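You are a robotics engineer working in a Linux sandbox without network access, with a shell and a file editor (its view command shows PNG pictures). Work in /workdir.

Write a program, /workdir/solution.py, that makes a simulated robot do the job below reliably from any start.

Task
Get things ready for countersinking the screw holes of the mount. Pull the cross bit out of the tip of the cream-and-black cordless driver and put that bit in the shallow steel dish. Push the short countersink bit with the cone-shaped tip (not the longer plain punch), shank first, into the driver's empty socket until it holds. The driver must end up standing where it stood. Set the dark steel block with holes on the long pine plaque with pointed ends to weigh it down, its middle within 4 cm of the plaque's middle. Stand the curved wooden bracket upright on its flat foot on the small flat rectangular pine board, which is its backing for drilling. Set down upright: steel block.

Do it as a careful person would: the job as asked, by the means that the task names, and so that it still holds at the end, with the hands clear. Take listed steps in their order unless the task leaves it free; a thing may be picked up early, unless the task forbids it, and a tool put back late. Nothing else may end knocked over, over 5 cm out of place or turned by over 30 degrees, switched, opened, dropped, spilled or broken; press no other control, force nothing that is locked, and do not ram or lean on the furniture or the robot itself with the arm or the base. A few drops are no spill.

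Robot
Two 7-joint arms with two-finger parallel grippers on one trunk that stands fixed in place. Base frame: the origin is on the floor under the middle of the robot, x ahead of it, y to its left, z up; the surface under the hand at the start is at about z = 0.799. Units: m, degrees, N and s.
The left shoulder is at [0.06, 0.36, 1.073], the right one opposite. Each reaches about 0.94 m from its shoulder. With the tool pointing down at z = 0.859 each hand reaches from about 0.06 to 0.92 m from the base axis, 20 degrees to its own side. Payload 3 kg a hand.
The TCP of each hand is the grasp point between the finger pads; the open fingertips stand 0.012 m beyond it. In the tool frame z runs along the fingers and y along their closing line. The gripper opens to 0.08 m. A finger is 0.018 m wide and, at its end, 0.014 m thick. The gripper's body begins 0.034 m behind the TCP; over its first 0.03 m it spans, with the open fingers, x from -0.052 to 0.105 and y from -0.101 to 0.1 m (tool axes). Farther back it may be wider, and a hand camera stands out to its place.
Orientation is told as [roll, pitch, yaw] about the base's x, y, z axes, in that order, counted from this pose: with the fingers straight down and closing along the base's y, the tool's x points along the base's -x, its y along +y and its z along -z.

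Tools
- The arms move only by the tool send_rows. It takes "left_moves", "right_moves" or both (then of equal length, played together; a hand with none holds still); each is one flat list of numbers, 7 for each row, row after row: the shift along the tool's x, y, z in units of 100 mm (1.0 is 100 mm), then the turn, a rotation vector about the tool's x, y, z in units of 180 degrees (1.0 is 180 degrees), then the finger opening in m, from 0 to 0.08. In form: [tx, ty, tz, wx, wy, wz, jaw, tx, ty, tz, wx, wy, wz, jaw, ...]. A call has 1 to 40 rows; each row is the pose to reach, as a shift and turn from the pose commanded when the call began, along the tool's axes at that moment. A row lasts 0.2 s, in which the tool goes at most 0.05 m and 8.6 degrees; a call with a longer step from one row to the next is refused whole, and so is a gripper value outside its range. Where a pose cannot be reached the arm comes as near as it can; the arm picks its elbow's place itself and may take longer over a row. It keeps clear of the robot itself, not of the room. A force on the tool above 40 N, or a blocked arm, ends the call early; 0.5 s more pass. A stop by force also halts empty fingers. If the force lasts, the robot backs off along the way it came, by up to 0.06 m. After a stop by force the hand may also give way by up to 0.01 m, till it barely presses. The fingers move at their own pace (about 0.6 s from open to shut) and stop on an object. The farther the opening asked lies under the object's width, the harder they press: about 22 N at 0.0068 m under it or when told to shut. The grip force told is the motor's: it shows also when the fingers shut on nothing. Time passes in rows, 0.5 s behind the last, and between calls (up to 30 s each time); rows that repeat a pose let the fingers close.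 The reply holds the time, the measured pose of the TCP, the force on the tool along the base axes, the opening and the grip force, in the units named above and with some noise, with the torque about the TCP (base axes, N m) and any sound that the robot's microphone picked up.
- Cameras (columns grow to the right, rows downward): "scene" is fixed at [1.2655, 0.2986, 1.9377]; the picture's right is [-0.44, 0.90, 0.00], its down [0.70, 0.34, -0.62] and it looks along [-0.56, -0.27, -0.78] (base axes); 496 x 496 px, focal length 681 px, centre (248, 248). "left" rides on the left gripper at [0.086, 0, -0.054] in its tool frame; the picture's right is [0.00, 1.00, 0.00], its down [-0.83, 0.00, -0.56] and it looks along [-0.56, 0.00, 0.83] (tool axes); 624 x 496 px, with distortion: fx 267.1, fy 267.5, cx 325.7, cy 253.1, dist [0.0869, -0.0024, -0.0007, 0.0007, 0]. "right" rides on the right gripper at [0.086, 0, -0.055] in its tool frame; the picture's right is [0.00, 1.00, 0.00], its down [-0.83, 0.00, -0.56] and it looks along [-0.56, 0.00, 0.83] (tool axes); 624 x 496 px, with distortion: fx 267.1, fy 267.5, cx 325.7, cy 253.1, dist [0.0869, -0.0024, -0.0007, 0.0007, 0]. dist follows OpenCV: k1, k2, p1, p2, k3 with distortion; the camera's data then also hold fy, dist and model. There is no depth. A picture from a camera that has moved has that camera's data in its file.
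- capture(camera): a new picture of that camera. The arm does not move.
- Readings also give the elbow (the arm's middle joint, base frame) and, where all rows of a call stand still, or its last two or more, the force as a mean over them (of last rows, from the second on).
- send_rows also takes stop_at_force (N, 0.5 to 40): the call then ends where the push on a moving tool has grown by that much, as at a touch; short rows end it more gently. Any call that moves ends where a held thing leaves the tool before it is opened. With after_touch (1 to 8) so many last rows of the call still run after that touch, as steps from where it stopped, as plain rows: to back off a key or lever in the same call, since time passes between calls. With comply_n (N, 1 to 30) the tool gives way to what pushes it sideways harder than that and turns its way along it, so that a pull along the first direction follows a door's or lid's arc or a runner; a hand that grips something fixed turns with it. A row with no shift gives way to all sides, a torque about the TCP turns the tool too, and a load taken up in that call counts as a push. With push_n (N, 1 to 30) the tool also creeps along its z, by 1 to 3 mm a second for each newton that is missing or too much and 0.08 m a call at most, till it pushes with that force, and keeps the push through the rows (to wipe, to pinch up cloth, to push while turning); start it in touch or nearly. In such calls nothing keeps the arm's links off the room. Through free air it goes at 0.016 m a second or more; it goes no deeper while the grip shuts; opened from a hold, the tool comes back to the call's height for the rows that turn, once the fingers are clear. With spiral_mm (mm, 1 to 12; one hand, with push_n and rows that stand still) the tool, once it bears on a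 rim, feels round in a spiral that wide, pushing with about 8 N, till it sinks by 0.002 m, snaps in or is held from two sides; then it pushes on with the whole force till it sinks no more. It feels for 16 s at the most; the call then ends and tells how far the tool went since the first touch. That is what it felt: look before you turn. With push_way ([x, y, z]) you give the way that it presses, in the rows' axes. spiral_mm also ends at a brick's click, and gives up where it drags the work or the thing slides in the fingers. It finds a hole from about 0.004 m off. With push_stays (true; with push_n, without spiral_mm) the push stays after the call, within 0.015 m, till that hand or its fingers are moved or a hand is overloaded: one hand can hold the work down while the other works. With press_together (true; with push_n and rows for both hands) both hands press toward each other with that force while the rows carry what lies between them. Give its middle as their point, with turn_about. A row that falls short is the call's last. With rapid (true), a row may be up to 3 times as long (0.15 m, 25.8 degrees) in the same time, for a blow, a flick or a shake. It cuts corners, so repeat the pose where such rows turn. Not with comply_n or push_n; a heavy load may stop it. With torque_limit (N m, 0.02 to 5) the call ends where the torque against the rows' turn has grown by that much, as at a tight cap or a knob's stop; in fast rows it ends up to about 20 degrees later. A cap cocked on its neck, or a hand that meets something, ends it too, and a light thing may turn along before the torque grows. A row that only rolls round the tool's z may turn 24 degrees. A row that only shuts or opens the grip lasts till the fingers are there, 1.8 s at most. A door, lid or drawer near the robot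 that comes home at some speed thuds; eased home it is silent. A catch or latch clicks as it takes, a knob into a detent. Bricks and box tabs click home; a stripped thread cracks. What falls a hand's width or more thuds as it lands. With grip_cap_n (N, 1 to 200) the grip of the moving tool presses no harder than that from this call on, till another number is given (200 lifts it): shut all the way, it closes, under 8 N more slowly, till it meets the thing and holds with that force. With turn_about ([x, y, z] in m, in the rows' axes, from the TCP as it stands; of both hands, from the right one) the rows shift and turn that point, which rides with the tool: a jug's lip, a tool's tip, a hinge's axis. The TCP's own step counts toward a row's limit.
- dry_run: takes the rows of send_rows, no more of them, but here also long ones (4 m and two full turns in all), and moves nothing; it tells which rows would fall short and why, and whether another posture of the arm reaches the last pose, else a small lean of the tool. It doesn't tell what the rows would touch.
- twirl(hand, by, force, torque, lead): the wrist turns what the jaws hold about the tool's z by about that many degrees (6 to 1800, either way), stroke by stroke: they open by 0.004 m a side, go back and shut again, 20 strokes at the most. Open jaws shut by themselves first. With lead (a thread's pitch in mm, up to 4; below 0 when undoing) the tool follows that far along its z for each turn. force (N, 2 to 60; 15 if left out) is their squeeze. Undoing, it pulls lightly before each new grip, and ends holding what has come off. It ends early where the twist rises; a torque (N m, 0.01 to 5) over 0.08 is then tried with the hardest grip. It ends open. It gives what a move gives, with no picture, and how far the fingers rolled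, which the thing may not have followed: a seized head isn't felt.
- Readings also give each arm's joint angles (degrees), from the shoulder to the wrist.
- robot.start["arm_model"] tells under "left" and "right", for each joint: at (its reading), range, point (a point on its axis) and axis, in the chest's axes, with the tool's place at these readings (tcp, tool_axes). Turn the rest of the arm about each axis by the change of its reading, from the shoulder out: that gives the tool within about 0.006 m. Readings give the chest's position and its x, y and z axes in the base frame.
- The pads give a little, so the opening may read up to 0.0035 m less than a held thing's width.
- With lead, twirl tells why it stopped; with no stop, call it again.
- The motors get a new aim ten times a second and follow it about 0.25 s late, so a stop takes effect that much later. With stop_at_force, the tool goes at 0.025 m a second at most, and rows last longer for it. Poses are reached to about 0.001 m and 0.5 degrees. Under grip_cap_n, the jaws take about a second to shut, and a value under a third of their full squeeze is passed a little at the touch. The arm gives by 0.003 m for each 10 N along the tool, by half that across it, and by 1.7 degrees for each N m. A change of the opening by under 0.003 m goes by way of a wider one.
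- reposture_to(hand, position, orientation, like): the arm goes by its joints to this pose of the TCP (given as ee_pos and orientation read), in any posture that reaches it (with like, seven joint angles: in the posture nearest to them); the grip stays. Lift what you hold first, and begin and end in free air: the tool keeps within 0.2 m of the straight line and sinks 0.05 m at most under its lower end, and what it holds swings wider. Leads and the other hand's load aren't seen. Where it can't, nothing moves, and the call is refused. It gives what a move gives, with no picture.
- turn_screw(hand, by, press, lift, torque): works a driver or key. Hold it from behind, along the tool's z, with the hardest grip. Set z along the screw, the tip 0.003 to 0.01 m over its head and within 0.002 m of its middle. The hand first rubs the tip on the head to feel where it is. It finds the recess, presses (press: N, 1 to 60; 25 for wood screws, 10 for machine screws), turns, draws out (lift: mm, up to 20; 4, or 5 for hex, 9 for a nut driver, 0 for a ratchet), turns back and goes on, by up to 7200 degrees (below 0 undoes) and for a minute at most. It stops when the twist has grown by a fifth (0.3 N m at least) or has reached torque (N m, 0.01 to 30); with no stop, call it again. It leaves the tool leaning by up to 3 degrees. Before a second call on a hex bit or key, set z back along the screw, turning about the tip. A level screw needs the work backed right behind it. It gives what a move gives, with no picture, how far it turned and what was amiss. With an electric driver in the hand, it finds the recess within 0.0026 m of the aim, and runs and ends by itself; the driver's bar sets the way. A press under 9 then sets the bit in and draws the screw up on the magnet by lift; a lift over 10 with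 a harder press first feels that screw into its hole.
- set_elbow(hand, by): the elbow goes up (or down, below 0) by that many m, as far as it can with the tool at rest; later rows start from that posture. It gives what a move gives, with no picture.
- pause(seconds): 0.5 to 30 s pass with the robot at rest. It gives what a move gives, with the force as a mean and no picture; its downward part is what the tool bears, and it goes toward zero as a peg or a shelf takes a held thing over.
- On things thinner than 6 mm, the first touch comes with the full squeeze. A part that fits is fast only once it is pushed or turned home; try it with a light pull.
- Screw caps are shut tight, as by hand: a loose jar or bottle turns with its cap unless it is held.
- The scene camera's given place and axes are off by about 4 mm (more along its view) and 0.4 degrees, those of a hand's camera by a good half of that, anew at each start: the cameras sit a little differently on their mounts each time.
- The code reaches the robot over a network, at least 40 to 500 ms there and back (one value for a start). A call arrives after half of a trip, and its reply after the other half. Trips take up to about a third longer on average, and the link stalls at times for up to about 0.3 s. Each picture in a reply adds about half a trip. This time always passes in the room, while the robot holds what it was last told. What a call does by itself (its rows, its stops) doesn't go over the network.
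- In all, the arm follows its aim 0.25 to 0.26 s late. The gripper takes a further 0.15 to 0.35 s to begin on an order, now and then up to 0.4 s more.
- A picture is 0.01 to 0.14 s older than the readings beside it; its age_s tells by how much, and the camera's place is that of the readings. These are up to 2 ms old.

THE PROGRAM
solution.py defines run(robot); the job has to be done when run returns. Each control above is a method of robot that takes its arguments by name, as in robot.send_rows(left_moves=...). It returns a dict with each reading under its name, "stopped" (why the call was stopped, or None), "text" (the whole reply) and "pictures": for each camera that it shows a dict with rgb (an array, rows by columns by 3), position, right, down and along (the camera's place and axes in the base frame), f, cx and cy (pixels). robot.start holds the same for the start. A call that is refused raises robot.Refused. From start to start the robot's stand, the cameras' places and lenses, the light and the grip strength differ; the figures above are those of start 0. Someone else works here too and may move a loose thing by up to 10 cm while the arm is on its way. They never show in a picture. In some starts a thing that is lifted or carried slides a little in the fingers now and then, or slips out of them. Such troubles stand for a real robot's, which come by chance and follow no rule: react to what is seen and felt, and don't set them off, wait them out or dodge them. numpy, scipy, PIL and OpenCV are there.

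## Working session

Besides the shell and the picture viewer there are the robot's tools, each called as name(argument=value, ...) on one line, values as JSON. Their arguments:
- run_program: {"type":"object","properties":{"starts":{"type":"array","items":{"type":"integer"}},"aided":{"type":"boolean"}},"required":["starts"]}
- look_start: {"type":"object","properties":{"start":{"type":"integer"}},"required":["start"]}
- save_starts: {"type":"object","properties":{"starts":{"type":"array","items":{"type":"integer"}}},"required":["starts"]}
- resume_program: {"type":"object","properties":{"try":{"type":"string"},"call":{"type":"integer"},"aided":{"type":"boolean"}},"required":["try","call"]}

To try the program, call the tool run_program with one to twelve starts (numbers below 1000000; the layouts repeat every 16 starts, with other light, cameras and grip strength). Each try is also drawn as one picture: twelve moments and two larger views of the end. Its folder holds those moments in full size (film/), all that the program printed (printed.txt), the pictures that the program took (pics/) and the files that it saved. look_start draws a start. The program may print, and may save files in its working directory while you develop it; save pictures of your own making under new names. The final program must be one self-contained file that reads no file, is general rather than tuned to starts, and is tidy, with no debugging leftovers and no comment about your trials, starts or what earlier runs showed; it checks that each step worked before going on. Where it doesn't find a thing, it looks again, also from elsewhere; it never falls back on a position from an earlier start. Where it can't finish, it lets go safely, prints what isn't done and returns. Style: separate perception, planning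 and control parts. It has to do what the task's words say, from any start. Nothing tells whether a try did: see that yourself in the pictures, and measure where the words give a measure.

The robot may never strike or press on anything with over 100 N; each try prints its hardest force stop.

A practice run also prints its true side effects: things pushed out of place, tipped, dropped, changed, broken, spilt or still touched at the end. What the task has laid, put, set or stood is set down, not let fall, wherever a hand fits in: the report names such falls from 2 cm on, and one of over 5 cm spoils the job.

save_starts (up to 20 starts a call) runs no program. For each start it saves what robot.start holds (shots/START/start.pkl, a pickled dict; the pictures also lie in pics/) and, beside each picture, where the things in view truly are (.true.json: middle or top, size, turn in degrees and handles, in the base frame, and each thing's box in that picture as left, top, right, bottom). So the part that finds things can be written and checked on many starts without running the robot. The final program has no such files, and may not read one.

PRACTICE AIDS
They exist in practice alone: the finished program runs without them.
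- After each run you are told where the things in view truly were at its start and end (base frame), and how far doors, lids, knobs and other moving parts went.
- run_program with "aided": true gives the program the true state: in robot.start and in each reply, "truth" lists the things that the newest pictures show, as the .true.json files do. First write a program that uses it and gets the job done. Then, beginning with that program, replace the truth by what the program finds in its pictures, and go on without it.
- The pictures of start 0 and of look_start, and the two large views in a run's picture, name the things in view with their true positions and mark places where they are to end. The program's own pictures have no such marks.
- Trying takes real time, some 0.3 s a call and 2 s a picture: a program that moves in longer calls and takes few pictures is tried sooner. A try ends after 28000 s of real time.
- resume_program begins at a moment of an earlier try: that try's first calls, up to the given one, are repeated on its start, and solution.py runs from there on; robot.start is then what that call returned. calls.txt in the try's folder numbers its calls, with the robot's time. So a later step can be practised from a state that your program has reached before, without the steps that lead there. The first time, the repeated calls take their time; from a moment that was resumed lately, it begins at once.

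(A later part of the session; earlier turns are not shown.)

```bash
cd /workdir; cat src/a_head.py src/b_view.py
```

```text
"""Get things ready for countersinking: swap the driver's bit, weigh the plaque down, stand the bracket on its board.

The file has four parts: perception (shapes matched against the hand cameras' pictures), planning (postures and
free space), control (moves of one arm) and the job (the steps, each with its check and its retries).
"""
import warnings
from dataclasses import dataclass, field, replace
from functools import lru_cache

import cv2
import numpy as np
from scipy.spatial.transform import Rotation

UP = np.array([0.0, 0.0, 1.0])
TOOL_DOWN = np.diag([-1.0, 1.0, -1.0])
TABLE_Z = 0.799
MAT_Z = TABLE_Z + 0.003
FINGERTIP = 0.012


def unit(vector):
    return vector / np.linalg.norm(vector, axis=-1, keepdims=True)


def heading(azimuth):
    """The level unit vector at this azimuth."""
    angle = np.radians(azimuth)
    return np.array([np.cos(angle), np.sin(angle), 0.0])


def azimuth_of(vector):
    return float(np.degrees(np.arctan2(vector[1], vector[0])))


def turn(axis, degrees):
    return Rotation.from_rotvec(np.radians(degrees) * np.asarray(axis, float)).as_matrix()


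def wrap(angle, period=360.0):
    return (angle + period / 2) % period - period / 2


def angle_between(first, second):
    return np.degrees(Rotation.from_matrix(first.T @ second).magnitude())


def grid(*axes):
    """All combinations of the values along the axes, one to a row."""
    return np.stack(np.meshgrid(*axes, indexing="ij"), -1).reshape(-1, len(axes))


def in_batches(rows):
    return np.array_split(rows, len(rows) // 1500 + 1)


# ======================================================================================================================
# Perception
# ======================================================================================================================

def sigmoid(value):
    return 0.5 + 0.5 * np.tanh(value / 2)


def log_colour(rgb):
    """Lightness, redness and blueness as logarithms, so that shade changes the first alone."""
    red, green, blue = np.log(np.float32(rgb) + 10).transpose(2, 0, 1)
    return np.dstack([(red + green + blue) / 3, red - green, blue - green])


class View:
    """A picture with its camera. It projects points and tells which edges and colours lie there."""

    def __init__(self, picture, origin, opening=None):
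        self.axes = np.array([picture["right"], picture["down"], picture["along"]], np.float32)
        self.origin = np.array(origin, np.float32)
        self.focal = (picture["f"], picture.get("fy", picture["f"]))
        self.centre = (picture["cx"], picture["cy"])
        self.lens = tuple(picture.get("dist", (0, 0, 0, 0))[:4])
        self.rgb = np.ascontiguousarray(picture["rgb"], np.uint8)
        self.clear = np.ones(self.rgb.shape[:2], np.float32)
        if opening is not None:
            self._mask_fingers(opening)
        self._layers = {}

    def _mask_fingers(self, opening):
        gap = int(max(0.0, opening / 2 - 0.008) * self.focal[0] / 0.1)
        top, middle = int(self.centre[1] + 0.27 * self.focal[1]), int(self.centre[0])
        self.clear[top:, :middle - gap] = self.clear[top:, middle + gap:] = 0

    def local(self, points):
        return (np.asarray(points, np.float32) - self.origin) @ self.axes.T

    def pixels(self, local):
        """Columns and rows of points given in the camera's axes."""
        depth = np.maximum(local[..., 2], 1e-4)
        x, y = np.clip(local[..., 0] / depth, -2, 2), np.clip(local[..., 1] / depth, -2, 2)
        k1, k2, p1, p2 = self.lens
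        square = x * x + y * y
        gain = 1 + square * (k1 + k2 * square) + 2 * (p1 * y + p2 * x)
        return (self.focal[0] * (x * gain + p2 * square) + self.centre[0],
                self.focal[1] * (y * gain + p1 * square) + self.centre[1])

    def scale(self, point):
        """Pixels to the metre at this point."""
        return self.focal[0] / max(float(np.linalg.norm(point - self.origin)), 0.02)

    def sample(self, name, blur, local):
        """A layer's values at the points, with a last channel that is 1 where the picture shows them."""
        layer = self._blurred(name, 2 ** (round(2 * np.log2(max(blur, 0.5))) / 2))
        columns, rows = self.pixels(local)
        return cv2.remap(layer, columns.astype(np.float32), rows.astype(np.float32), cv2.INTER_LINEAR)

    @lru_cache(maxsize=24)
    def _blurred(self, name, blur):
        layer = cv2.GaussianBlur(self._layer(name), (0, 0), blur)
        return np.dstack([layer, np.ones_like(self.clear)]) * self.clear[..., None]

    def _layer(self, name):
        if name not in self._layers:
            self._layers[name] = getattr(self, "_" + name)().astype(np.float32)
        return self._layers[name]

    def _colour(self):
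        return log_colour(cv2.GaussianBlur(np.float32(self.rgb), (0, 0), 0.7))

    def _solid(self):
        """Whatever is not the teal mat or one of the lines printed on it."""
        redness = cv2.morphologyEx(self._layer("colour")[..., 1], cv2.MORPH_OPEN, np.ones((3, 3)))
        return sigmoid((redness + 0.42) / 0.06)

    def _mat(self):
        return 1 - self._layer("solid")

    def _dark(self):
        return self._layer("solid") * sigmoid((np.log(88) - self._layer("colour")[..., 0]) / 0.12)

    def _pale(self):
        lightness, redness, _ = self._layer("colour").transpose(2, 0, 1)
        return sigmoid((redness + 0.25) / 0.05) * sigmoid((lightness - np.log(60)) / 0.12)

    def _light(self):
        return sigmoid((self._layer("colour")[..., 0] - np.log(72)) / 0.12)

    def _dim(self):
        return 1 - self._layer("light")

    def _steel(self):
        return sigmoid((self._layer("colour")[..., 2] + 0.06) / 0.04)

    def _spot(self):
        """Small things that differ in hue from what lies round them, or are much darker."""
        change = self._layer("colour") - log_colour(cv2.medianBlur(self.rgb, 41))
        change[..., 0] = 0.4 * np.minimum(change[..., 0], 0)
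        return sigmoid((np.linalg.norm(change, axis=2) - 0.22) / 0.06)

    def _plain(self):
        return 1 - self._layer("spot")

    def _edges(self, knee=0.07):
        """The edges' strength, saturated, times the cosine and sine of twice their normals' angle."""
        colour = self._layer("colour") * np.float32([1.0, 1.3, 1.0])
        dx, dy = (cv2.Scharr(colour, -1, *order) / 32 for order in ((1, 0), (0, 1)))
        xx, yy, xy = (dx * dx).sum(2), (dy * dy).sum(2), (dx * dy).sum(2)
        return np.dstack([xx - yy, 2 * xy]) / (xx + yy + knee ** 2)[..., None]

    def _outlines(self):
        """The edges without the mat's print."""
        return self._layer("edges") * cv2.dilate(self._layer("solid"), np.ones((5, 5)))[..., None]


@dataclass
class Patch:
    """Points that should show a colour layer: the share of them that is enough, and what its lack costs at most."""
    layer: str
    points: np.ndarray
    enough: float = 0.8
    weight: float = 0.8


@dataclass
class Shape:
    """Edge samples and colour patches of a thing, in its own axes.

    A row of edges holds a point, its tangent, the normals of the two faces that meet there (it shows if either is
    turned to the camera) and a radius (not zero for the outline of a round part whose axis the point is on).
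    The period is the turn after which it looks the same; in_view is the share of each side that has to be in view.
    """
    edges: np.ndarray
    patches: list = field(default_factory=list)
    period: float = 360.0
    layer: str = "outlines"
    in_view: float = 0.7

    def __post_init__(self):
        self.edges = np.array(self.edges)
        x, y, _, along_x, along_y = self.edges[:, :5].T
        radius, lengthwise = self.edges[:, 12], abs(along_x) + 1e-6 >= abs(along_y)
        side = np.where(radius, 4 + (radius > 0), np.where(lengthwise, y > y.mean(), 2 + (x > x.mean())))
        self.sides = np.float32(side[:, None] == np.unique(side))


def line(start, end, spacing, faces=np.zeros(6), radii=(0.0, 0.0)):
    start, end = np.asarray(start, float), np.asarray(end, float)
    count = max(1, round(np.linalg.norm(end - start) / spacing))
    return [[*(start + share * (end - start)), *unit(end - start), *faces, radii[0] + share * (radii[1] - radii[0])]
            for share in (np.arange(count) + 0.5) / count]


def circle(centre, radius, count, wall=False):
    """A level circle; on a wall, only the half that is turned to the camera shows."""
    return [[*(centre + radius * heading(angle)), *heading(angle + 90), *np.tile(heading(angle), 2) * wall, 0.0]
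            for angle in np.arange(count) * 360 / count]


def prism(corners, depth, spacing, side_edges=True):
    """The edges of a flat polygon drawn out along depth; its corners run anticlockwise about that direction."""
    corners, depth = np.asarray(corners, float), np.asarray(depth, float)
    sides = unit(np.cross(np.roll(corners, -1, 0) - corners, depth))
    edges = []
    for index, corner in enumerate(corners):
        following = corners[(index + 1) % len(corners)]
        edges += line(corner, following, spacing, np.r_[sides[index], -unit(depth)])
        edges += line(corner + depth, following + depth, spacing, np.r_[sides[index], unit(depth)])
        if side_edges and sides[index] @ sides[index - 1] < 0.3:
            edges += line(corner, corner + depth, spacing, np.r_[sides[index], sides[index - 1]])
    return edges


def lathe(profile, spacing):
    """The outline of an upright round part from its (height, radius) pairs."""
    return [row for (low, first), (high, second) in zip(profile, profile[1:]) if high - low > abs(first - second)
            for side in (1, -1) for row in line(low * UP, high * UP, spacing, radii=(side * first, side * second))]


def match(shape, views, places, axes, tolerance, stride=1):
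    """How well the shape fits the views, from 0 to 1, at each of the places with these axes.

    Edges count side by side, so that a fit along one side alone is worth little; each patch then scales the result.
    """
    edges, sides = np.float32(shape.edges[::stride]), shape.sides[::stride]
    point, tangent, first, second = (edges[:, index:index + 3] for index in (0, 3, 6, 9))
    support, seen, expected = np.zeros((3, len(places), sides.shape[1]))
    colour, colour_seen = np.zeros((2, len(shape.patches), len(places)))
    for view in views:
        blur = tolerance * view.scale(places.mean(0))
        into = np.float32(np.swapaxes(view.axes @ axes, -1, -2))
        origin = view.local(places)[:, None]
        local, along = origin + point @ into, tangent @ into
        if edges[:, 12].any():
            local += edges[:, 12:] * unit(np.cross(along, local))
        facing = (((first @ into) * local).sum(-1) <= 0) | (((second @ into) * local).sum(-1) <= 0)
        du = along[..., 0] * local[..., 2] - along[..., 2] * local[..., 0]
        dv = along[..., 1] * local[..., 2] - along[..., 2] * local[..., 1]
        cosine, sine, shown = view.sample(shape.layer, blur, local).transpose(2, 0, 1)
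        support += facing * (cosine * (dv * dv - du * du) - 2 * sine * du * dv) / (du * du + dv * dv + 1e-12) @ sides
        seen += facing * shown @ sides
        expected = np.maximum(expected, facing @ sides)
        for index, patch in enumerate(shape.patches):
            value, shown = view.sample(patch.layer, blur, origin + np.float32(patch.points) @ into).mean(1).T
            colour[index] += value
            colour_seen[index] += shown
    by_side = np.maximum(support, 0) / np.maximum(seen, shape.in_view * expected + 1e-6)
    weights = np.minimum(expected, 3)
    score = np.exp((weights * np.log(by_side + 0.05)).sum(1) / (weights.sum(1) + 1e-6)) - 0.05
    for patch, share in zip(shape.patches, colour / np.maximum(colour_seen, 0.3)):
        score *= 1 - patch.weight * np.maximum(1 - share / patch.enough, 0)
    return score


def climb(score, start, steps, rounds):
    """Hill climbing: score(trials, fineness) rates rows of parameters; the steps halve from round to round."""
    best, offsets = np.array(start, float), grid(*[(0, -step, step) if step else (0,) for step in steps])
    for fineness in 0.5 ** np.arange(rounds):
        for _ in range(6):
            trials = best + fineness * offsets
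            scores = score(trials, fineness)
            best = trials[scores.argmax()]
            if scores.argmax() == 0:
                break
    return best, float(scores.max())



def fit_closely(score, spans, steps):
    """The best parameters within the spans round zero: first on a grid, then by climbing."""
    trials = grid(*[np.arange(-span, span + step / 2, step) if span else (0,) for span, step in zip(spans, steps)])
    scores = np.concatenate([score(part, 1) for part in in_batches(trials)])
    return climb(score, trials[scores.argmax()], np.array(steps) / 2, 4)
```

```bash
cd /workdir; cat src/c_things.py src/d_close.py
```

```text
@dataclass(eq=False)
class Kind:
    """A kind of thing: its shape, its box, the height it stands at, and how finely and strictly it is sought.

    A thing that others can stand on has an outline; one with look-alikes has marks that show from close by.
    """
    name: str
    shape: Shape
    size: tuple
    floor: float
    step: float
    least: float
    outline: np.ndarray = None
    marks: tuple = ()


@dataclass
class Sighting:
    """Where a thing was seen: the middle of its underside and the azimuth of its x axis.

    It is sure if the thing was recognised there from close by, or put there.
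    """
    kind: Kind
    place: np.ndarray
    yaw: float
    score: float = 0.0
    sure: bool = False

    @property
    def axes(self):
        return turn(UP, self.yaw)

    @property
    def top(self):
        return self.place[2] + self.kind.size[2]

    def distance(self, point):
        """The level distance of a point from the middle."""
        return float(np.linalg.norm((point - self.place)[:2]))

    def agrees_with(self, other):
        period = self.kind.shape.period
        return self.distance(other.place) < 0.012 and (not period or abs(wrap(self.yaw - other.yaw, period)) < 15)

    def covers(self, point, margin=0.0):
        """Whether a point lies within the thing's outline, or its box, as seen from above."""
        outline = rectangle(*self.kind.size[:2]) if self.kind.outline is None else self.kind.outline
        x, y, _ = (point - self.place) @ self.axes
        return cv2.pointPolygonTest(np.float32(outline[:, :2]), (x, y), True) > -margin


def millimetres(*rows):
    return np.array(rows, float) / 1000


def rectangle(length, width):
    return np.array([(1, 1, 0), (-1, 1, 0), (-1, -1, 0), (1, -1, 0)]) * (length / 2, width / 2, 0)


def mat_around(length, width):
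    """Things on the mat are likelier than their look-alikes on the bare bench."""
    corners = rectangle(length + 0.024, width + 0.024)
    return Patch("mat", np.r_[corners, (corners + np.roll(corners, 1, 0)) / 2], enough=0.5, weight=0.35)


PLAQUE_OUTLINE = millimetres((212, 0, 0), (130, 68, 0), (-130, 68, 0), (-212, 0, 0), (-130, -68, 0), (130, -68, 0))
BOARD_OUTLINE = rectangle(0.11, 0.075)


def plaque_shape():
    face = Patch("pale", grid(np.linspace(-0.15, 0.15, 5), (-0.035, 0.035), (0.019,)))
    return Shape(prism(PLAQUE_OUTLINE, 0.015 * UP, 0.012, side_edges=False), [face], 180)


def board_shape():
    face = Patch("pale", grid((-0.045, 0, 0.045), (-0.028, 0.028), (0.019,)))
    return Shape(prism(BOARD_OUTLINE, 0.019 * UP, 0.008, side_edges=False), [face, mat_around(0.11, 0.075)], 180)


def block_shape():
    body = np.r_[grid(np.arange(-2, 3) * 0.0143, (0,), (0.051,)), grid((-0.03, 0, 0.03), (0,), (0.01, 0.025))]
    return Shape(prism(rectangle(0.076, 0.0254), 0.051 * UP, 0.006), [Patch("dark", body, enough=0.7)], 180)


def bracket_shape():
    profile = millimetres((-35, 0), (35, 0), (34, 19), (20, 26), (14, 37), (15, 48), (21, 57), (31, 62), (30, 71),
                          (3, 72), (-4, 66), (-7, 55), (-5, 38), (-10, 25), (-18, 17), (-33, 10))
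    inside = millimetres((-26, 0, 6), (-8, 0, 12), (26, 0, 12), (4, 0, 30), (4, 0, 50), (8, 0, 66), (22, 0, 66))
    return Shape(prism(np.insert(profile, 1, 0.0094, 1), (0, -0.0188, 0), 0.006),
                 [Patch("solid", inside), Patch("pale", inside, enough=0.5), mat_around(0.07, 0.0188)])


def dish_shape():
    floor = Patch("steel", grid((-0.018, 0.018), (-0.018, 0.018), (0.003,)))
    return Shape(circle(0.012 * UP, 0.0525, 40) + circle(0.001 * UP, 0.042, 24), [floor], 0)


def driver_shape():
    body = millimetres((4, 19.7), (43, 19.9), (51, 18.4), (103, 18.5), (125, 20.6), (164, 20.7), (185, 12))
    edges = lathe(body, 0.007) + lathe(millimetres((187, 7.5), (210, 7.5)), 0.006)
    edges += [row for height in (0.004, 0.049, 0.106) for row in circle(height * UP, 0.0184, 12, wall=True)]
    return Shape(edges, [Patch("dim", np.outer((0.01, 0.02, 0.06, 0.07, 0.08), UP), enough=0.6),
                         Patch("light", np.outer((0.155, 0.165, 0.175), UP), enough=0.6),
                         Patch("solid", np.outer((0.06, 0.08, 0.14, 0.16), UP), enough=0.5)], 0, "edges")


def bit_edges(profile):
    """The outline of a bit lying on its side, its tip towards x, from its (distance from the middle, radius) pairs."""
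    outline = np.insert(np.r_[profile[::-1], profile * (1, -1)], 2, 0.0032, 1)
    return [row for start, end in zip(outline, outline[1:]) for row in line(start, end, 0.002)]


def bit_shape(profile):
    beyond, height = profile[-1, 0] + np.array([0.005, 0.009]), (0.0032,)
    patches = [Patch("spot", grid(np.linspace(-0.021, 0.019, 8), (-0.001, 0.001), height)),
               Patch("plain", grid(np.linspace(-0.018, 0.018, 4), (-0.008, 0.008), height), enough=0.7),
               Patch("plain", grid(beyond, (-0.002, 0, 0.002), height), enough=0.6),
               Patch("plain", grid(-beyond, (-0.002, 0, 0.002), height), enough=0.6), mat_around(0.05, 0.007)]
    return Shape(bit_edges(profile), patches, layer="edges")


def bit_on_steel_shape(profile):
    beside = Patch("steel", grid((-0.012, 0, 0.012), (-0.007, 0.007), (0,)), enough=0.4)
    return Shape(bit_edges(profile), [beside], layer="edges")


def bit_on_end_shape():
    edges = lathe(millimetres((0, 3.4), (28, 3.4), (45, 2.9)), 0.002) + circle(0 * UP, 0.0034, 12, wall=True)
    around = Patch("plain", grid((-0.009, 0.009), (-0.009, 0.009), (0.01, 0.035)), enough=0.6)
    return Shape(edges, [Patch("spot", np.outer(np.linspace(0.004, 0.044, 8), UP)), around], 0, "edges")


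ALONG_BIT = np.arange(-26, 26.1, 0.5)
ACROSS_BIT = np.array([-10, -9, -8, -2, -1, 0, 1, 2, 8, 9, 10])


def stretch(values, start, end):
    """The mean of values sampled over a bit's body, between two distances in mm from its middle."""
    return values[(ALONG_BIT >= start) & (ALONG_BIT <= end)][:, abs(ACROSS_BIT) < 3].mean()


def grooves(colours):
    """Along a bit the colour changes at its groove and at its shoulder; along a plain punch it does not."""
    change = np.linalg.norm(np.roll(colours, -2, 0) - np.roll(colours, 2, 0), axis=-1)
    return (min(stretch(change, -17.5, -10), stretch(change, 3, 6.5)) - stretch(change, -8, 1)) / 0.05


def even_ground(colours):
    """Both sides of a bit have the same hue; those of the mat's border do not."""
    left, right = (np.median(colours[:, side * ACROSS_BIT > 3, 1:], (0, 1)) for side in (1, -1))
    return 0.25 / (np.linalg.norm(left - right) + 1e-6)


def yellow_head(colours):
    """The countersink's head is yellower than its shank."""
    return (stretch(colours[..., 2], -22, 2) - stretch(colours[..., 2], 14, 20)) / 0.08


SHANK_PROFILE = millimetres((-24, 3.5), (-16, 3.5), (-13.5, 2.5), (-11, 3.5), (4, 3.5))
COUNTERSINK_PROFILE = np.r_[SHANK_PROFILE, millimetres((6, 2.4), (12, 2.4), (13.5, 3.4), (19.5, 3.4), (24.6, 0.3))]
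CROSS_PROFILE = np.r_[SHANK_PROFILE, millimetres((6, 3), (21, 2.8), (26, 0.8))]
BIT_SIZE = (0.05, 0.007, 0.007)

PLAQUE = Kind("pine plaque", plaque_shape(), (0.42, 0.136, 0.019), MAT_Z, 0.010, 0.5, PLAQUE_OUTLINE)
BOARD = Kind("pine board", board_shape(), (0.11, 0.075, 0.019), MAT_Z, 0.006, 0.45, BOARD_OUTLINE)
BLOCK = Kind("steel block", block_shape(), (0.076, 0.0254, 0.051), MAT_Z, 0.005, 0.42)
BRACKET = Kind("wooden bracket", bracket_shape(), (0.07, 0.0188, 0.072), MAT_Z, 0.004, 0.45)
DISH = Kind("steel dish", dish_shape(), (0.104, 0.104, 0.016), TABLE_Z, 0.005, 0.4)
DRIVER = Kind("cordless driver", driver_shape(), (0.045, 0.045, 0.245), MAT_Z, 0.004, 0.45)
COUNTERSINK = Kind("countersink bit", bit_shape(COUNTERSINK_PROFILE), BIT_SIZE, MAT_Z, 0.002, 0.38,
                   marks=(grooves, even_ground, yellow_head))
CROSS_BIT = Kind("cross bit", bit_shape(CROSS_PROFILE), BIT_SIZE, MAT_Z, 0.002, 0.33,
                 marks=(grooves, even_ground))
BIT_IN_DISH = Kind("bit in the dish", bit_on_steel_shape(CROSS_PROFILE), BIT_SIZE, TABLE_Z + 0.0015, 0.002, 0.3)
BIT_ON_END = Kind("bit on its end", bit_on_end_shape(), BIT_SIZE[::-1], MAT_Z, 0.002, 0.4)
BOARDS = (PLAQUE, BOARD)
BENCH = ((0.30, 0.92), (-0.55, 0.50))


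def upright(yaws):
    return Rotation.from_euler("z", np.reshape(yaws, (-1, 1)), degrees=True).as_matrix()


def rate(kind, views, poses, floor, tolerance, stride=1):
    """The match of a thing standing at each row of x, y and yaw."""
    scores, shape = [], kind.shape
    if floor > kind.floor:
        shape = replace(shape, patches=[patch for patch in shape.patches if patch.layer != "mat"])
    for part in in_batches(poses):
        places = np.insert(part[:, :2], 2, floor, 1)
        axes = upright(part[:1, 2])[0] if np.ptp(part[:, 2]) == 0 else upright(part[:, 2])
        scores.append(match(shape, views, places, axes, tolerance, stride))
    return np.concatenate(scores)


def refine(kind, views, pose, floor):
    def score(shifts, fineness):
        return rate(kind, views, pose + shifts, floor, 0.3 * kind.step * fineness)

    steps = np.array([kind.step / 3, kind.step / 3, np.degrees(kind.step / kind.size[0]) * bool(kind.shape.period)])
    shift, fit = fit_closely(score, 3 * steps, steps)
    x, y, yaw = pose + shift
    return Sighting(kind, np.array([x, y, floor]), float(wrap(yaw)), fit)


def refit(thing, views):
    return refine(thing.kind, views, (*thing.place[:2], thing.yaw), thing.place[2])


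def vetted(bit, view):
    """The sighting of a bit with its score lowered for each of its marks that the view does not show."""
    points = bit.place + grid(ALONG_BIT, ACROSS_BIT, (4.5,)) / 1000 @ bit.axes.T
    strip = view.sample("colour", 0.5, view.local(points).reshape(len(ALONG_BIT), -1, 3))
    shares = [mark(strip[..., :3]) * (strip[:, abs(ACROSS_BIT) < 3, 3].min() > 0.9) for mark in bit.kind.marks]
    return replace(bit, score=float(bit.score * np.prod(np.clip(shares, 0.3, 1))))


def candidates(kind, views, near=None, reach=0.13, floor=None, count=8):
    """The best fits of a thing within reach of a point, or on the whole bench, the best one first."""
    floor = kind.floor if floor is None else floor
    spans = BENCH if near is None else [(middle - reach, middle + reach) for middle in near[:2]]
    spots = grid(*[np.arange(*span, kind.step) for span in spans])
    patch = kind.shape.patches[0]
    middle = np.insert(spots, 2, floor + patch.points[:, 2].mean(), 1)
    likely = [view.sample(patch.layer, 1, view.local(part)[None])[0, :, 0] for view in views
              for part in np.array_split(middle, 8)]
    spots = spots[np.concatenate(likely).reshape(len(views), -1).max(0) > 0.35]
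    if not len(spots):
        return []
    turns = int(np.ceil(np.radians(kind.shape.period) * kind.size[0] / (3.2 * kind.step)))
    yaws = np.linspace(0, kind.shape.period, max(turns, 1), endpoint=False)
    poses = np.concatenate([np.insert(spots, 2, yaw, 1) for yaw in yaws])
    rough = np.concatenate([rate(kind, views, part, floor, 0.6 * kind.step, 5) for part in np.split(poses, len(yaws))])
    poses = poses[np.argsort(-rough)[:4000]]
    poses = poses[np.argsort(-rate(kind, views, poses, floor, 0.5 * kind.step))]
    found = []
    while len(poses) and len(found) < count:
        found.append(refine(kind, views, poses[0], floor))
        apart = np.linalg.norm(poses[:, :2] - poses[0, :2], axis=1) > 3 * kind.step
        poses = poses[apart | (abs(wrap(poses[:, 2] - poses[0, 2], kind.shape.period or 360)) > 45)]
    return sorted(found, key=lambda sighting: -sighting.score)


def camera_mount(picture, position, axes, opening):
    """Where the hand camera truly sits in the tool's axes, from where it sees the open fingers."""
    ends = millimetres((9.5, 9.4, -6.1), (9.5, 9.4, 9), (9.5, 14.4, -6.1), (9.5, 14.4, 9), (9.5, 2, 9), (9.5, 14.4, 9),
                       (9.5, 1, -6.1), (9.5, 8.4, -6.1), (9.5, 8.4, -6.1), (9.5, 17.8, -21.1), (9.5, 8.4, -6.1),
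                       (-8, 8.4, -6.1)) + (0, opening / 2, 0)
    edges = [row for side in (1, -1) for start, end in (ends * (1, side, 1)).reshape(-1, 2, 3)
             for row in line(start, end, 0.0015)]
    fingers, view = Shape(edges, layer="edges"), View(picture, picture["position"])

    def score(shifts, fineness):
        return match(fingers, [view], position + shifts @ axes.T, axes, 0.0007 * fineness)

    shift, fit = fit_closely(score, [0.008] * 3, [0.001] * 3)
    return (view.origin - position) @ axes - shift * (fit > 0.45)



FAINT = 0.6
SOCKET_HEIGHT = 0.2122
NOSE = Shape(lathe(millimetres((-26, 7.5), (-1.5, 7.5)), 0.002) + circle(0 * UP, 0.007, 16)
             + circle(-0.027 * UP, 0.0075, 16, wall=True), layer="edges")
SHANK = Shape(lathe(millimetres((0.5, 3.4), (8.5, 3.4)), 0.001) + lathe(millimetres((13, 3.4), (18, 3.4)), 0.001)
              + circle(0.0002 * UP, 0.0032, 16, wall=True), layer="edges")
STANDING_BIT = Shape(lathe(millimetres((3, 3.4), (11, 3.4)), 0.001), layer="edges")


def socket_rim(views, guess):
    """The middle of the rim of the standing driver's socket, and how well it fits."""
    def score(shifts, fineness):
        return match(NOSE, views, guess + shifts, np.eye(3), 0.0006 * fineness)

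    shift, fit = fit_closely(score, (0.008, 0.008, 0), (0.001, 0.001, 0))
    return guess + shift, fit


def socket_is_filled(view, rim):
    def score(shifts, fineness):
        return match(STANDING_BIT, [view], rim + shifts, np.eye(3), 0.0003 * fineness)

    return fit_closely(score, (0.001, 0.001, 0), (0.0005, 0.0005, 0))[1] > 0.4


def shank_in_hand(views, poses, guess):
    """The end of a bit held tip up, in the tool's axes, its lean about the closing line, and how well that fits.

    The views come from the other hand's camera, one for each of the poses of the tool.
    """
    def score(trials, fineness):
        leans = Rotation.from_euler("y", 90 + trials[:, 3:], degrees=True).as_matrix()
        return np.mean([match(SHANK, [view], position + (guess + trials[:, :3]) @ axes.T, axes @ leans,
                              0.0006 * fineness) for view, (position, axes) in zip(views, poses)], 0)

    best, fit = fit_closely(score, (0.008, 0.003, 0.006, 8), (0.001, 0.001, 0.001, 4))
    return guess + best[:3], best[3], fit


def button_azimuth(views, driver):
    """The side of the driver that its two dark buttons are on, or None where they are turned away."""
    azimuths = np.arange(-180, 180, 5)
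    outward = np.array([heading(azimuth) for azimuth in azimuths])
    points = driver.place + 0.024 * outward[:, None] + np.outer((0.128, 0.136, 0.148, 0.156), UP)
    darkness = np.zeros(len(azimuths))
    for view in views:
        facing = outward @ unit(view.origin - driver.place - 0.14 * UP) > 0.2
        lightness = view.sample("colour", 0.003 * view.scale(points[0, 0]), view.local(points))[..., 0].mean(1)
        darkness = np.maximum(darkness, facing * (np.median(lightness[facing]) - lightness))
    return float(azimuths[darkness.argmax()]) if darkness.max() > 0.4 else None


def bit_in_dish(views, dish):
    """The bit that lies in the dish, or None."""
    found = [bit for bit in candidates(BIT_IN_DISH, views, dish.place, 0.036) if dish.distance(bit.place) < 0.036]
    return found[0] if found and found[0].score > BIT_IN_DISH.least else None


def has_stayed(thing, view):
    """Whether the part of a thing that a view shows is where it was."""
    partly = replace(thing.kind, shape=replace(thing.kind.shape, in_view=0.15))
    fit = refit(replace(thing, kind=partly), [view])
    return fit.score > FAINT * thing.kind.least and abs((fit.place - thing.place) @ thing.axes[:, 1]) < 0.012


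class Scene:
    """The things on the bench as they were last seen."""

    def __init__(self):
        self.things = {}

    def floor_at(self, kind, place):
        """The height that a thing of this kind would stand at there."""
        supports = [] if kind in BOARDS else [self.things.get(board) for board in BOARDS]
        return max([kind.floor] + [support.top for support in supports if support and support.covers(place)])

    def sightings(self, kind, views, near=None, reach=0.13):
        """Whatever looks like the thing, on the bench or on one of the boards, the likeliest first."""
        found = candidates(kind, views, near, reach)
        if near is not None and kind not in (*BOARDS, DISH, DRIVER):
            found += candidates(kind, views, near, reach, kind.floor + BOARD.size[2], 4)
        if kind is not DISH and DISH in self.things:
            found = [sighting for sighting in found if self.things[DISH].distance(sighting.place) > 0.04]
        found = [sighting for sighting in found if sighting.score > FAINT * kind.least
                 and abs(sighting.place[2] - self.floor_at(kind, sighting.place)) < 0.005]
        return sorted(found, key=lambda sighting: -sighting.score)

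    def update(self, kind, views):
        """Take in views from afar: what is known of a thing stays unless they show it better elsewhere."""
        known = self.things.get(kind)
        found = self.sightings(kind, views, known.place if known else None)
        if found and not (known and found[0].score < refit(known, views).score + 0.1):
            self.things[kind] = found[0]

    def recognise(self, kind, views, near, reach=0.13):
        """Note and return the thing if close views show it beyond doubt, or faintly where it surely was."""
        if kind is CROSS_BIT:
            self.recognise(COUNTERSINK, views, near, reach)
        if kind.marks:
            others = [thing for other, thing in self.things.items() if thing.sure and other not in (kind, *BOARDS)]
            found = [vetted(bit, view) for view in views for bit in self.sightings(kind, [view], near, reach)
                     if not any(thing.covers(bit.place, 0.005) for thing in others)]
        else:
            found = self.sightings(kind, views, near, reach)
        if not found:
            return None
        best, known = max(found, key=lambda sighting: sighting.score), self.things.get(kind)
        expected = known and known.sure and known.agrees_with(best)
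        if best.score < kind.least * (FAINT if expected else 1):
            return None
        self.things[kind] = replace(best, sure=True)
        return self.things[kind]
```

```bash
cd /workdir; cat src/e_plan.py src/f_control.py
```

```text
# ======================================================================================================================
# Planning
# ======================================================================================================================

TRAVEL_Z = 1.15
CLEARANCE = 0.018
DOWNWARD_POSTURE = np.array([0.0, 30, 0, 110, 0, 50, 0])
LEVEL_POSTURE = np.array([-30.0, 50, 55, 100, 95, 40, 25])


def downward(yaw, lean=0.0):
    """Tool axes with the fingers down; a lean of 90 degrees lays them level with the camera on top."""
    return turn(UP, yaw) @ turn((0, 1, 0), lean) @ TOOL_DOWN


def level(azimuth):
    """Tool axes with the fingers level and pointing to this azimuth."""
    return downward(azimuth + 180, 90)


def is_level(axes):
    return axes[2, 2] > -0.7


def between(start, end, count):
    """So many poses in even steps from one pose to another, the last one included."""
    rotation = Rotation.from_matrix(start[1].T @ end[1]).as_rotvec()
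    return [(start[0] + share * (end[0] - start[0]), start[1] @ Rotation.from_rotvec(share * rotation).as_matrix())
            for share in np.arange(1, count + 1) / count]


class Kinematics:
    """The joints of one arm."""

    def __init__(self, start, side):
        model, chest, axes = start["arm_model"][side], np.array(start["chest position"]), np.array(start["chest axes"])
        self.sign = 1 if side == "left" else -1
        self.zero = np.array(model["at"])
        self.low, self.high = np.array(model["range"], float).T + [[4], [-4]]
        self.points, self.axes = chest + np.array(model["point"]) @ axes, unit(np.array(model["axis"]) @ axes)
        self.tool = chest + np.array(model["tcp"]) @ axes, (np.array(model["tool_axes"]) @ axes).T

    def forward(self, joints):
        """The tool's position and axes, and a point and the axis of each joint."""
        rotation, offset, points, axes = np.eye(3), np.zeros(3), [], []
        for point, axis, angle in zip(self.points, self.axes, np.radians(joints - self.zero)):
            points.append(rotation @ point + offset)
            axes.append(rotation @ axis)
            rotation = rotation @ cv2.Rodrigues(axis * angle)[0]
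            offset = points[-1] - rotation @ point
        return rotation @ self.tool[0] + offset, rotation @ self.tool[1], np.array(points), np.array(axes)

    def solve(self, position, axes, joints):
        """Joint angles for a pose, found from the given ones and away from the limits; None if out of reach.

        Without axes, the position alone counts.
        """
        for _ in range(80):
            point, frame, points, directions = self.forward(joints)
            error, jacobian = position - point, np.cross(directions, point - points).T
            if axes is not None:
                error = np.r_[error, 0.3 * Rotation.from_matrix(axes @ frame.T).as_rotvec()]
                jacobian = np.r_[jacobian, 0.3 * directions.T]
            step = jacobian.T @ np.linalg.solve(jacobian @ jacobian.T + 1e-3 * np.eye(len(error)), error)
            if axes is not None:
                strain = (2 * joints - self.low - self.high) / (self.high - self.low)
                step -= (np.eye(7) - np.linalg.pinv(jacobian) @ jacobian) @ (0.3 * strain ** 5)
            largest = np.degrees(abs(step).max())
            joints = np.clip(joints + np.degrees(step) * 12 / max(largest, 12), self.low, self.high)
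            if largest < 0.1:
                break
        return joints if np.linalg.norm(error) < 0.002 else None

    def posture(self, position, axes):
        """The joint angles, with the elbow up and out, in which the arm works at a pose; None if out of reach."""
        if is_level(axes):
            return self.solve(position, axes, LEVEL_POSTURE)
        roll = wrap(self.sign * azimuth_of(-axes[:, 0]) + 45) - 45
        return self.solve(position, axes, np.clip(DOWNWARD_POSTURE + roll * np.eye(7)[6], self.low, self.high))

    def within_reach(self, position, axes):
        """The position, drawn in towards the shoulder as far as it takes for the arm not to be at full stretch."""
        outward = (position - self.points[1]) * (1, 1, 0)
        for _ in range(int((np.linalg.norm(outward) - 0.6) / 0.01)):
            if self.posture(position + 0.01 * unit(outward), axes) is not None:
                break
            position = position - 0.01 * unit(outward)
        return position

    def hops(self, start, end):
        """Joint angles on the way from one posture to another, with the tool's point on a straight line."""
        first, last = self.forward(start)[0], self.forward(end)[0]
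        count = int(np.ceil(abs(end - start).max() / 40))
        steps = [self.solve(first + share * (last - first), None, start + share * (end - start))
                 for share in np.arange(1, count) / count]
        return [joints for joints in steps if joints is not None]

    def forearm(self, joints):
        """Spheres (centre and radius) round the wrist and the forearm."""
        points = self.forward(joints)[2]
        return np.insert(np.linspace(points[5], points[3], 5), 3, 0.065, 1)


def hand_spheres(opening):
    """Spheres (centre in the tool's axes and radius) round the fingers, the gripper's body and the camera."""
    fingers = [(0, side * (opening / 2 + 0.007), depth, 0.011) for side in (1, -1) for depth in (0.001, -0.02)]
    body = [(0, y, -0.066, 0.033) for y in np.linspace(-0.07, 0.07, 7)]
    rest = [(0.08, 0, -0.06, 0.028), (-0.025, 0, -0.09, 0.03), (0, 0, -0.13, 0.05), (0, 0, -0.2, 0.06)]
    return np.array(fingers + body + rest)


def thing_spheres(thing, position, axes):
    """Spheres along the underside of a thing, in the axes of the tool that takes it up at this pose."""
    length, width, _ = thing.kind.size
    centres = thing.place + width / 2 * UP + np.outer(np.linspace(-0.5, 0.5, 5), (length - width) * thing.axes[:, 0])
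    return np.insert((centres - position) @ axes, 3, width / 2, 1)


def placed(spheres, position, axes):
    return np.c_[position + spheres[:, :3] @ axes.T, spheres[:, 3]]


def clearance(spheres, things):
    """The least distance between the spheres and the boxes round the things."""
    least = np.inf
    for thing in things:
        half = np.array(thing.kind.size) / 2
        beyond = np.maximum(abs((spheres[:, :3] - thing.place - half * UP) @ thing.axes) - half, 0)
        least = min(least, (np.linalg.norm(beyond, axis=1) - spheres[:, 3]).min())
    return least


def room(model, pose, opening, things):
    """How much room the hand and the forearm have at a pose, up to what is ample; -1 if it is out of reach."""
    joints = model.posture(*pose)
    if joints is None:
        return -1.0
    return min(CLEARANCE, clearance(np.r_[placed(hand_spheres(opening), *pose), model.forearm(joints)], things))


def cruise_height(start, end, spheres, things):
    """The lowest height at which the tool, with these spheres, gets across from one pose to the other."""
    path = [start] + between(start, end, 24)
    wrist = [(0, 0, -0.26, 0.13)] if not is_level(end[1]) else np.empty((0, 4))
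    swept = np.concatenate([placed(np.r_[spheres, wrist], point * (1, 1, 0), axes) for point, axes in path])
    height = max(start[0][2], end[0][2])
    while height < TRAVEL_Z and clearance(swept + (0, 0, height, 0), things) < CLEARANCE:
        height += 0.005
    return height


def spares_buttons(azimuth, buttons):
    """Whether fingers that point to this azimuth close on the driver beside its buttons."""
    return buttons is None or abs(wrap(buttons - azimuth)) < 35 or abs(wrap(buttons - azimuth + 180)) < 40


# ======================================================================================================================
# Control
# ======================================================================================================================

OPEN = 0.08


class Failure(Exception):
    """A step did not go as it should."""


class Link:
    """The robot with its newest readings and the sounds that it has heard."""

    def __init__(self, robot):
        self.robot, self.readings, self.heard = robot, robot.start, ""

    def call(self, name, **arguments):
        try:
            reply = getattr(self.robot, name)(**arguments)
        except self.robot.Refused as refusal:
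            raise Failure(f"the robot refused a move ({refusal})") from refusal
        if "left_ee_pos" in reply:
            self.readings = reply
        self.heard += " ".join(row for row in reply["text"].splitlines() if row.startswith("heard"))
        return reply


class Arm:
    """One arm with its gripper and camera. While it carries something, every move checks that it is still there."""

    def __init__(self, link, side):
        self.link, self.side = link, side
        self.model = Kinematics(link.robot.start, side)
        self.aim, self.jaw, self.held_width = self.pose, OPEN, None
        self.mount = camera_mount(link.robot.start["pictures"][side], *self.pose, self.opening)

    def _read(self, name):
        return np.array(self.link.readings[f"{self.side}_{name}"], float)

    @property
    def position(self):
        return self._read("ee_pos")

    @property
    def axes(self):
        return Rotation.from_euler("xyz", self._read("orientation"), degrees=True).as_matrix() @ TOOL_DOWN

    @property
    def pose(self):
        return self.position, self.axes

    @property
    def opening(self):
        return float(self._read("opening"))

    @property
    def joints(self):
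        return self._read("joint angles")

    def view(self, picture):
        return View(picture, self.position + self.axes @ self.mount, self.opening)

    def look(self):
        self.rest()
        return self.view(self.link.call("capture", camera=self.side)["pictures"][self.side])

    def rest(self):
        """Let the arm come to rest; returns the mean force on the tool."""
        self.link.call("pause", seconds=0.5)
        self._check_hold()
        return self._read("mean force")

    def _check_hold(self):
        if self.held_width and (self.opening < self.held_width / 2 or self._read("grasp_force") < 3):
            self.held_width = None
            raise Failure(f"the {self.side} hand lost what it held")

    def _send(self, poses, way=None, **options):
        """Play the poses as rows. Along the way, if one is given, the tool may end elsewhere than it was sent."""
        position, axes = self.aim
        rows = [[*10 * (point - position) @ axes, *Rotation.from_matrix(axes.T @ frame).as_rotvec() / np.pi, self.jaw]
                for point, frame in poses]
        stopped = self.link.call("send_rows", **{f"{self.side}_moves": np.ravel(rows).tolist()}, **options)["stopped"]
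        position, axes = poses[-1]
        if way is not None:
            position = position + way * ((self.position - position) @ way)
        if not self._is_at(position, axes):
            self.link.call("pause", seconds=0.5)
        arrived = self._is_at(position, axes)
        self.aim = (position, axes) if arrived else self.pose
        self._check_hold()
        return arrived, stopped

    def _is_at(self, position, axes):
        return np.linalg.norm(self.position - position) < 0.006 and angle_between(self.axes, axes) < 4

    def _path(self, position, axes, pace):
        axes = self.aim[1] if axes is None else axes
        count = max(np.linalg.norm(position - self.aim[0]) / pace, angle_between(self.aim[1], axes) / 7, 1)
        return between(self.aim, (position, axes), min(int(np.ceil(count)), 40))

    def move(self, position, axes=None, pace=0.035, **options):
        """Go straight to a pose through free air."""
        arrived, stopped = self._send(self._path(position, axes, pace), **options)
        if stopped or not arrived:
            self.aim = self.pose
            raise Failure(f"the {self.side} hand did not get where it should ({stopped or 'it fell short'})")

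    def shift(self, offset, pace=0.035):
        self.move(self.aim[0] + offset, pace=pace)

    def rise(self, height):
        """Go straight up to this height; an arm that is stretched out draws in by stages on the way."""
        while self.aim[0][2] < height - 0.002:
            goal = np.r_[self.aim[0][:2], height]
            if not np.allclose(self.model.within_reach(goal, self.aim[1]), goal):
                goal = self.model.within_reach(np.r_[goal[:2], min(height, self.aim[0][2] + 0.06)], self.aim[1])
            self.move(goal)

    def approach(self, position, axes=None):
        """Go to a pose close to things, and stop at any touch."""
        self.move(position, axes, 0.005, stop_at_force=4)

    def touch(self, offset, force):
        """Move slowly by the offset at the most; returns whether the force grew by so much on the way."""
        return bool(self._send(self._path(self.aim[0] + offset, None, 0.002), unit(offset), stop_at_force=force)[1])

    def push_down(self, force, rows, **options):
        """Push down with this force for so many rows."""
        self._send([self.aim] * rows, UP, push_n=force, push_way=(-UP @ self.aim[1]).tolist(), **options)
        if options:
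            self.aim = self.pose

    def is_anchored(self, force):
        """Ease off and pull upwards, little by little; returns whether what is held resists with this force.

        What comes loose with a pop has resisted too.
        """
        seated, self.link.heard = self.position[2], ""
        for _ in range(12):
            pull = -min(self._read("force")[2], self.rest()[2])
            if pull > force or "pop" in self.link.heard:
                return True
            if self.position[2] > seated + 0.004:
                break
            self.touch(max(0.0003 * (force - pull), 0.0006) * UP, 20)
        return False

    def swing(self, position, axes):
        """Change to the working posture for a pose, high above the bench."""
        goal = self.model.posture(position, axes)
        if goal is None:
            raise Failure(f"the {self.side} hand cannot reach there")
        hops = [(*self.model.forward(joints)[:2], joints) for joints in self.model.hops(self.joints, goal)]
        for point, frame, joints in hops + [(position, axes, goal)]:
            with warnings.catch_warnings():
                warnings.simplefilter("ignore")
                orientation = Rotation.from_matrix(frame @ TOOL_DOWN).as_euler("xyz", degrees=True)
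            stopped = self.link.call("reposture_to", hand=self.side, position=point.tolist(),
                                     orientation=orientation.tolist(), like=joints.tolist())["stopped"]
            self.aim = self.pose if stopped else (point, frame)
            self._check_hold()
            if stopped:
                raise Failure(f"the {self.side} arm was stopped ({stopped})")

    def open(self, jaw=OPEN):
        self.held_width = None
        if jaw != self.jaw:
            self.jaw = jaw
            self._send([self.aim] * 2)

    def grasp(self, width, tolerance):
        """Shut the fingers; returns whether they stopped on something about that wide."""
        self.jaw = 0.0
        self._send([self.aim] * 2)
        self.held_width = self.opening if abs(self.opening - width) < tolerance else None
        return self.held_width is not None
```

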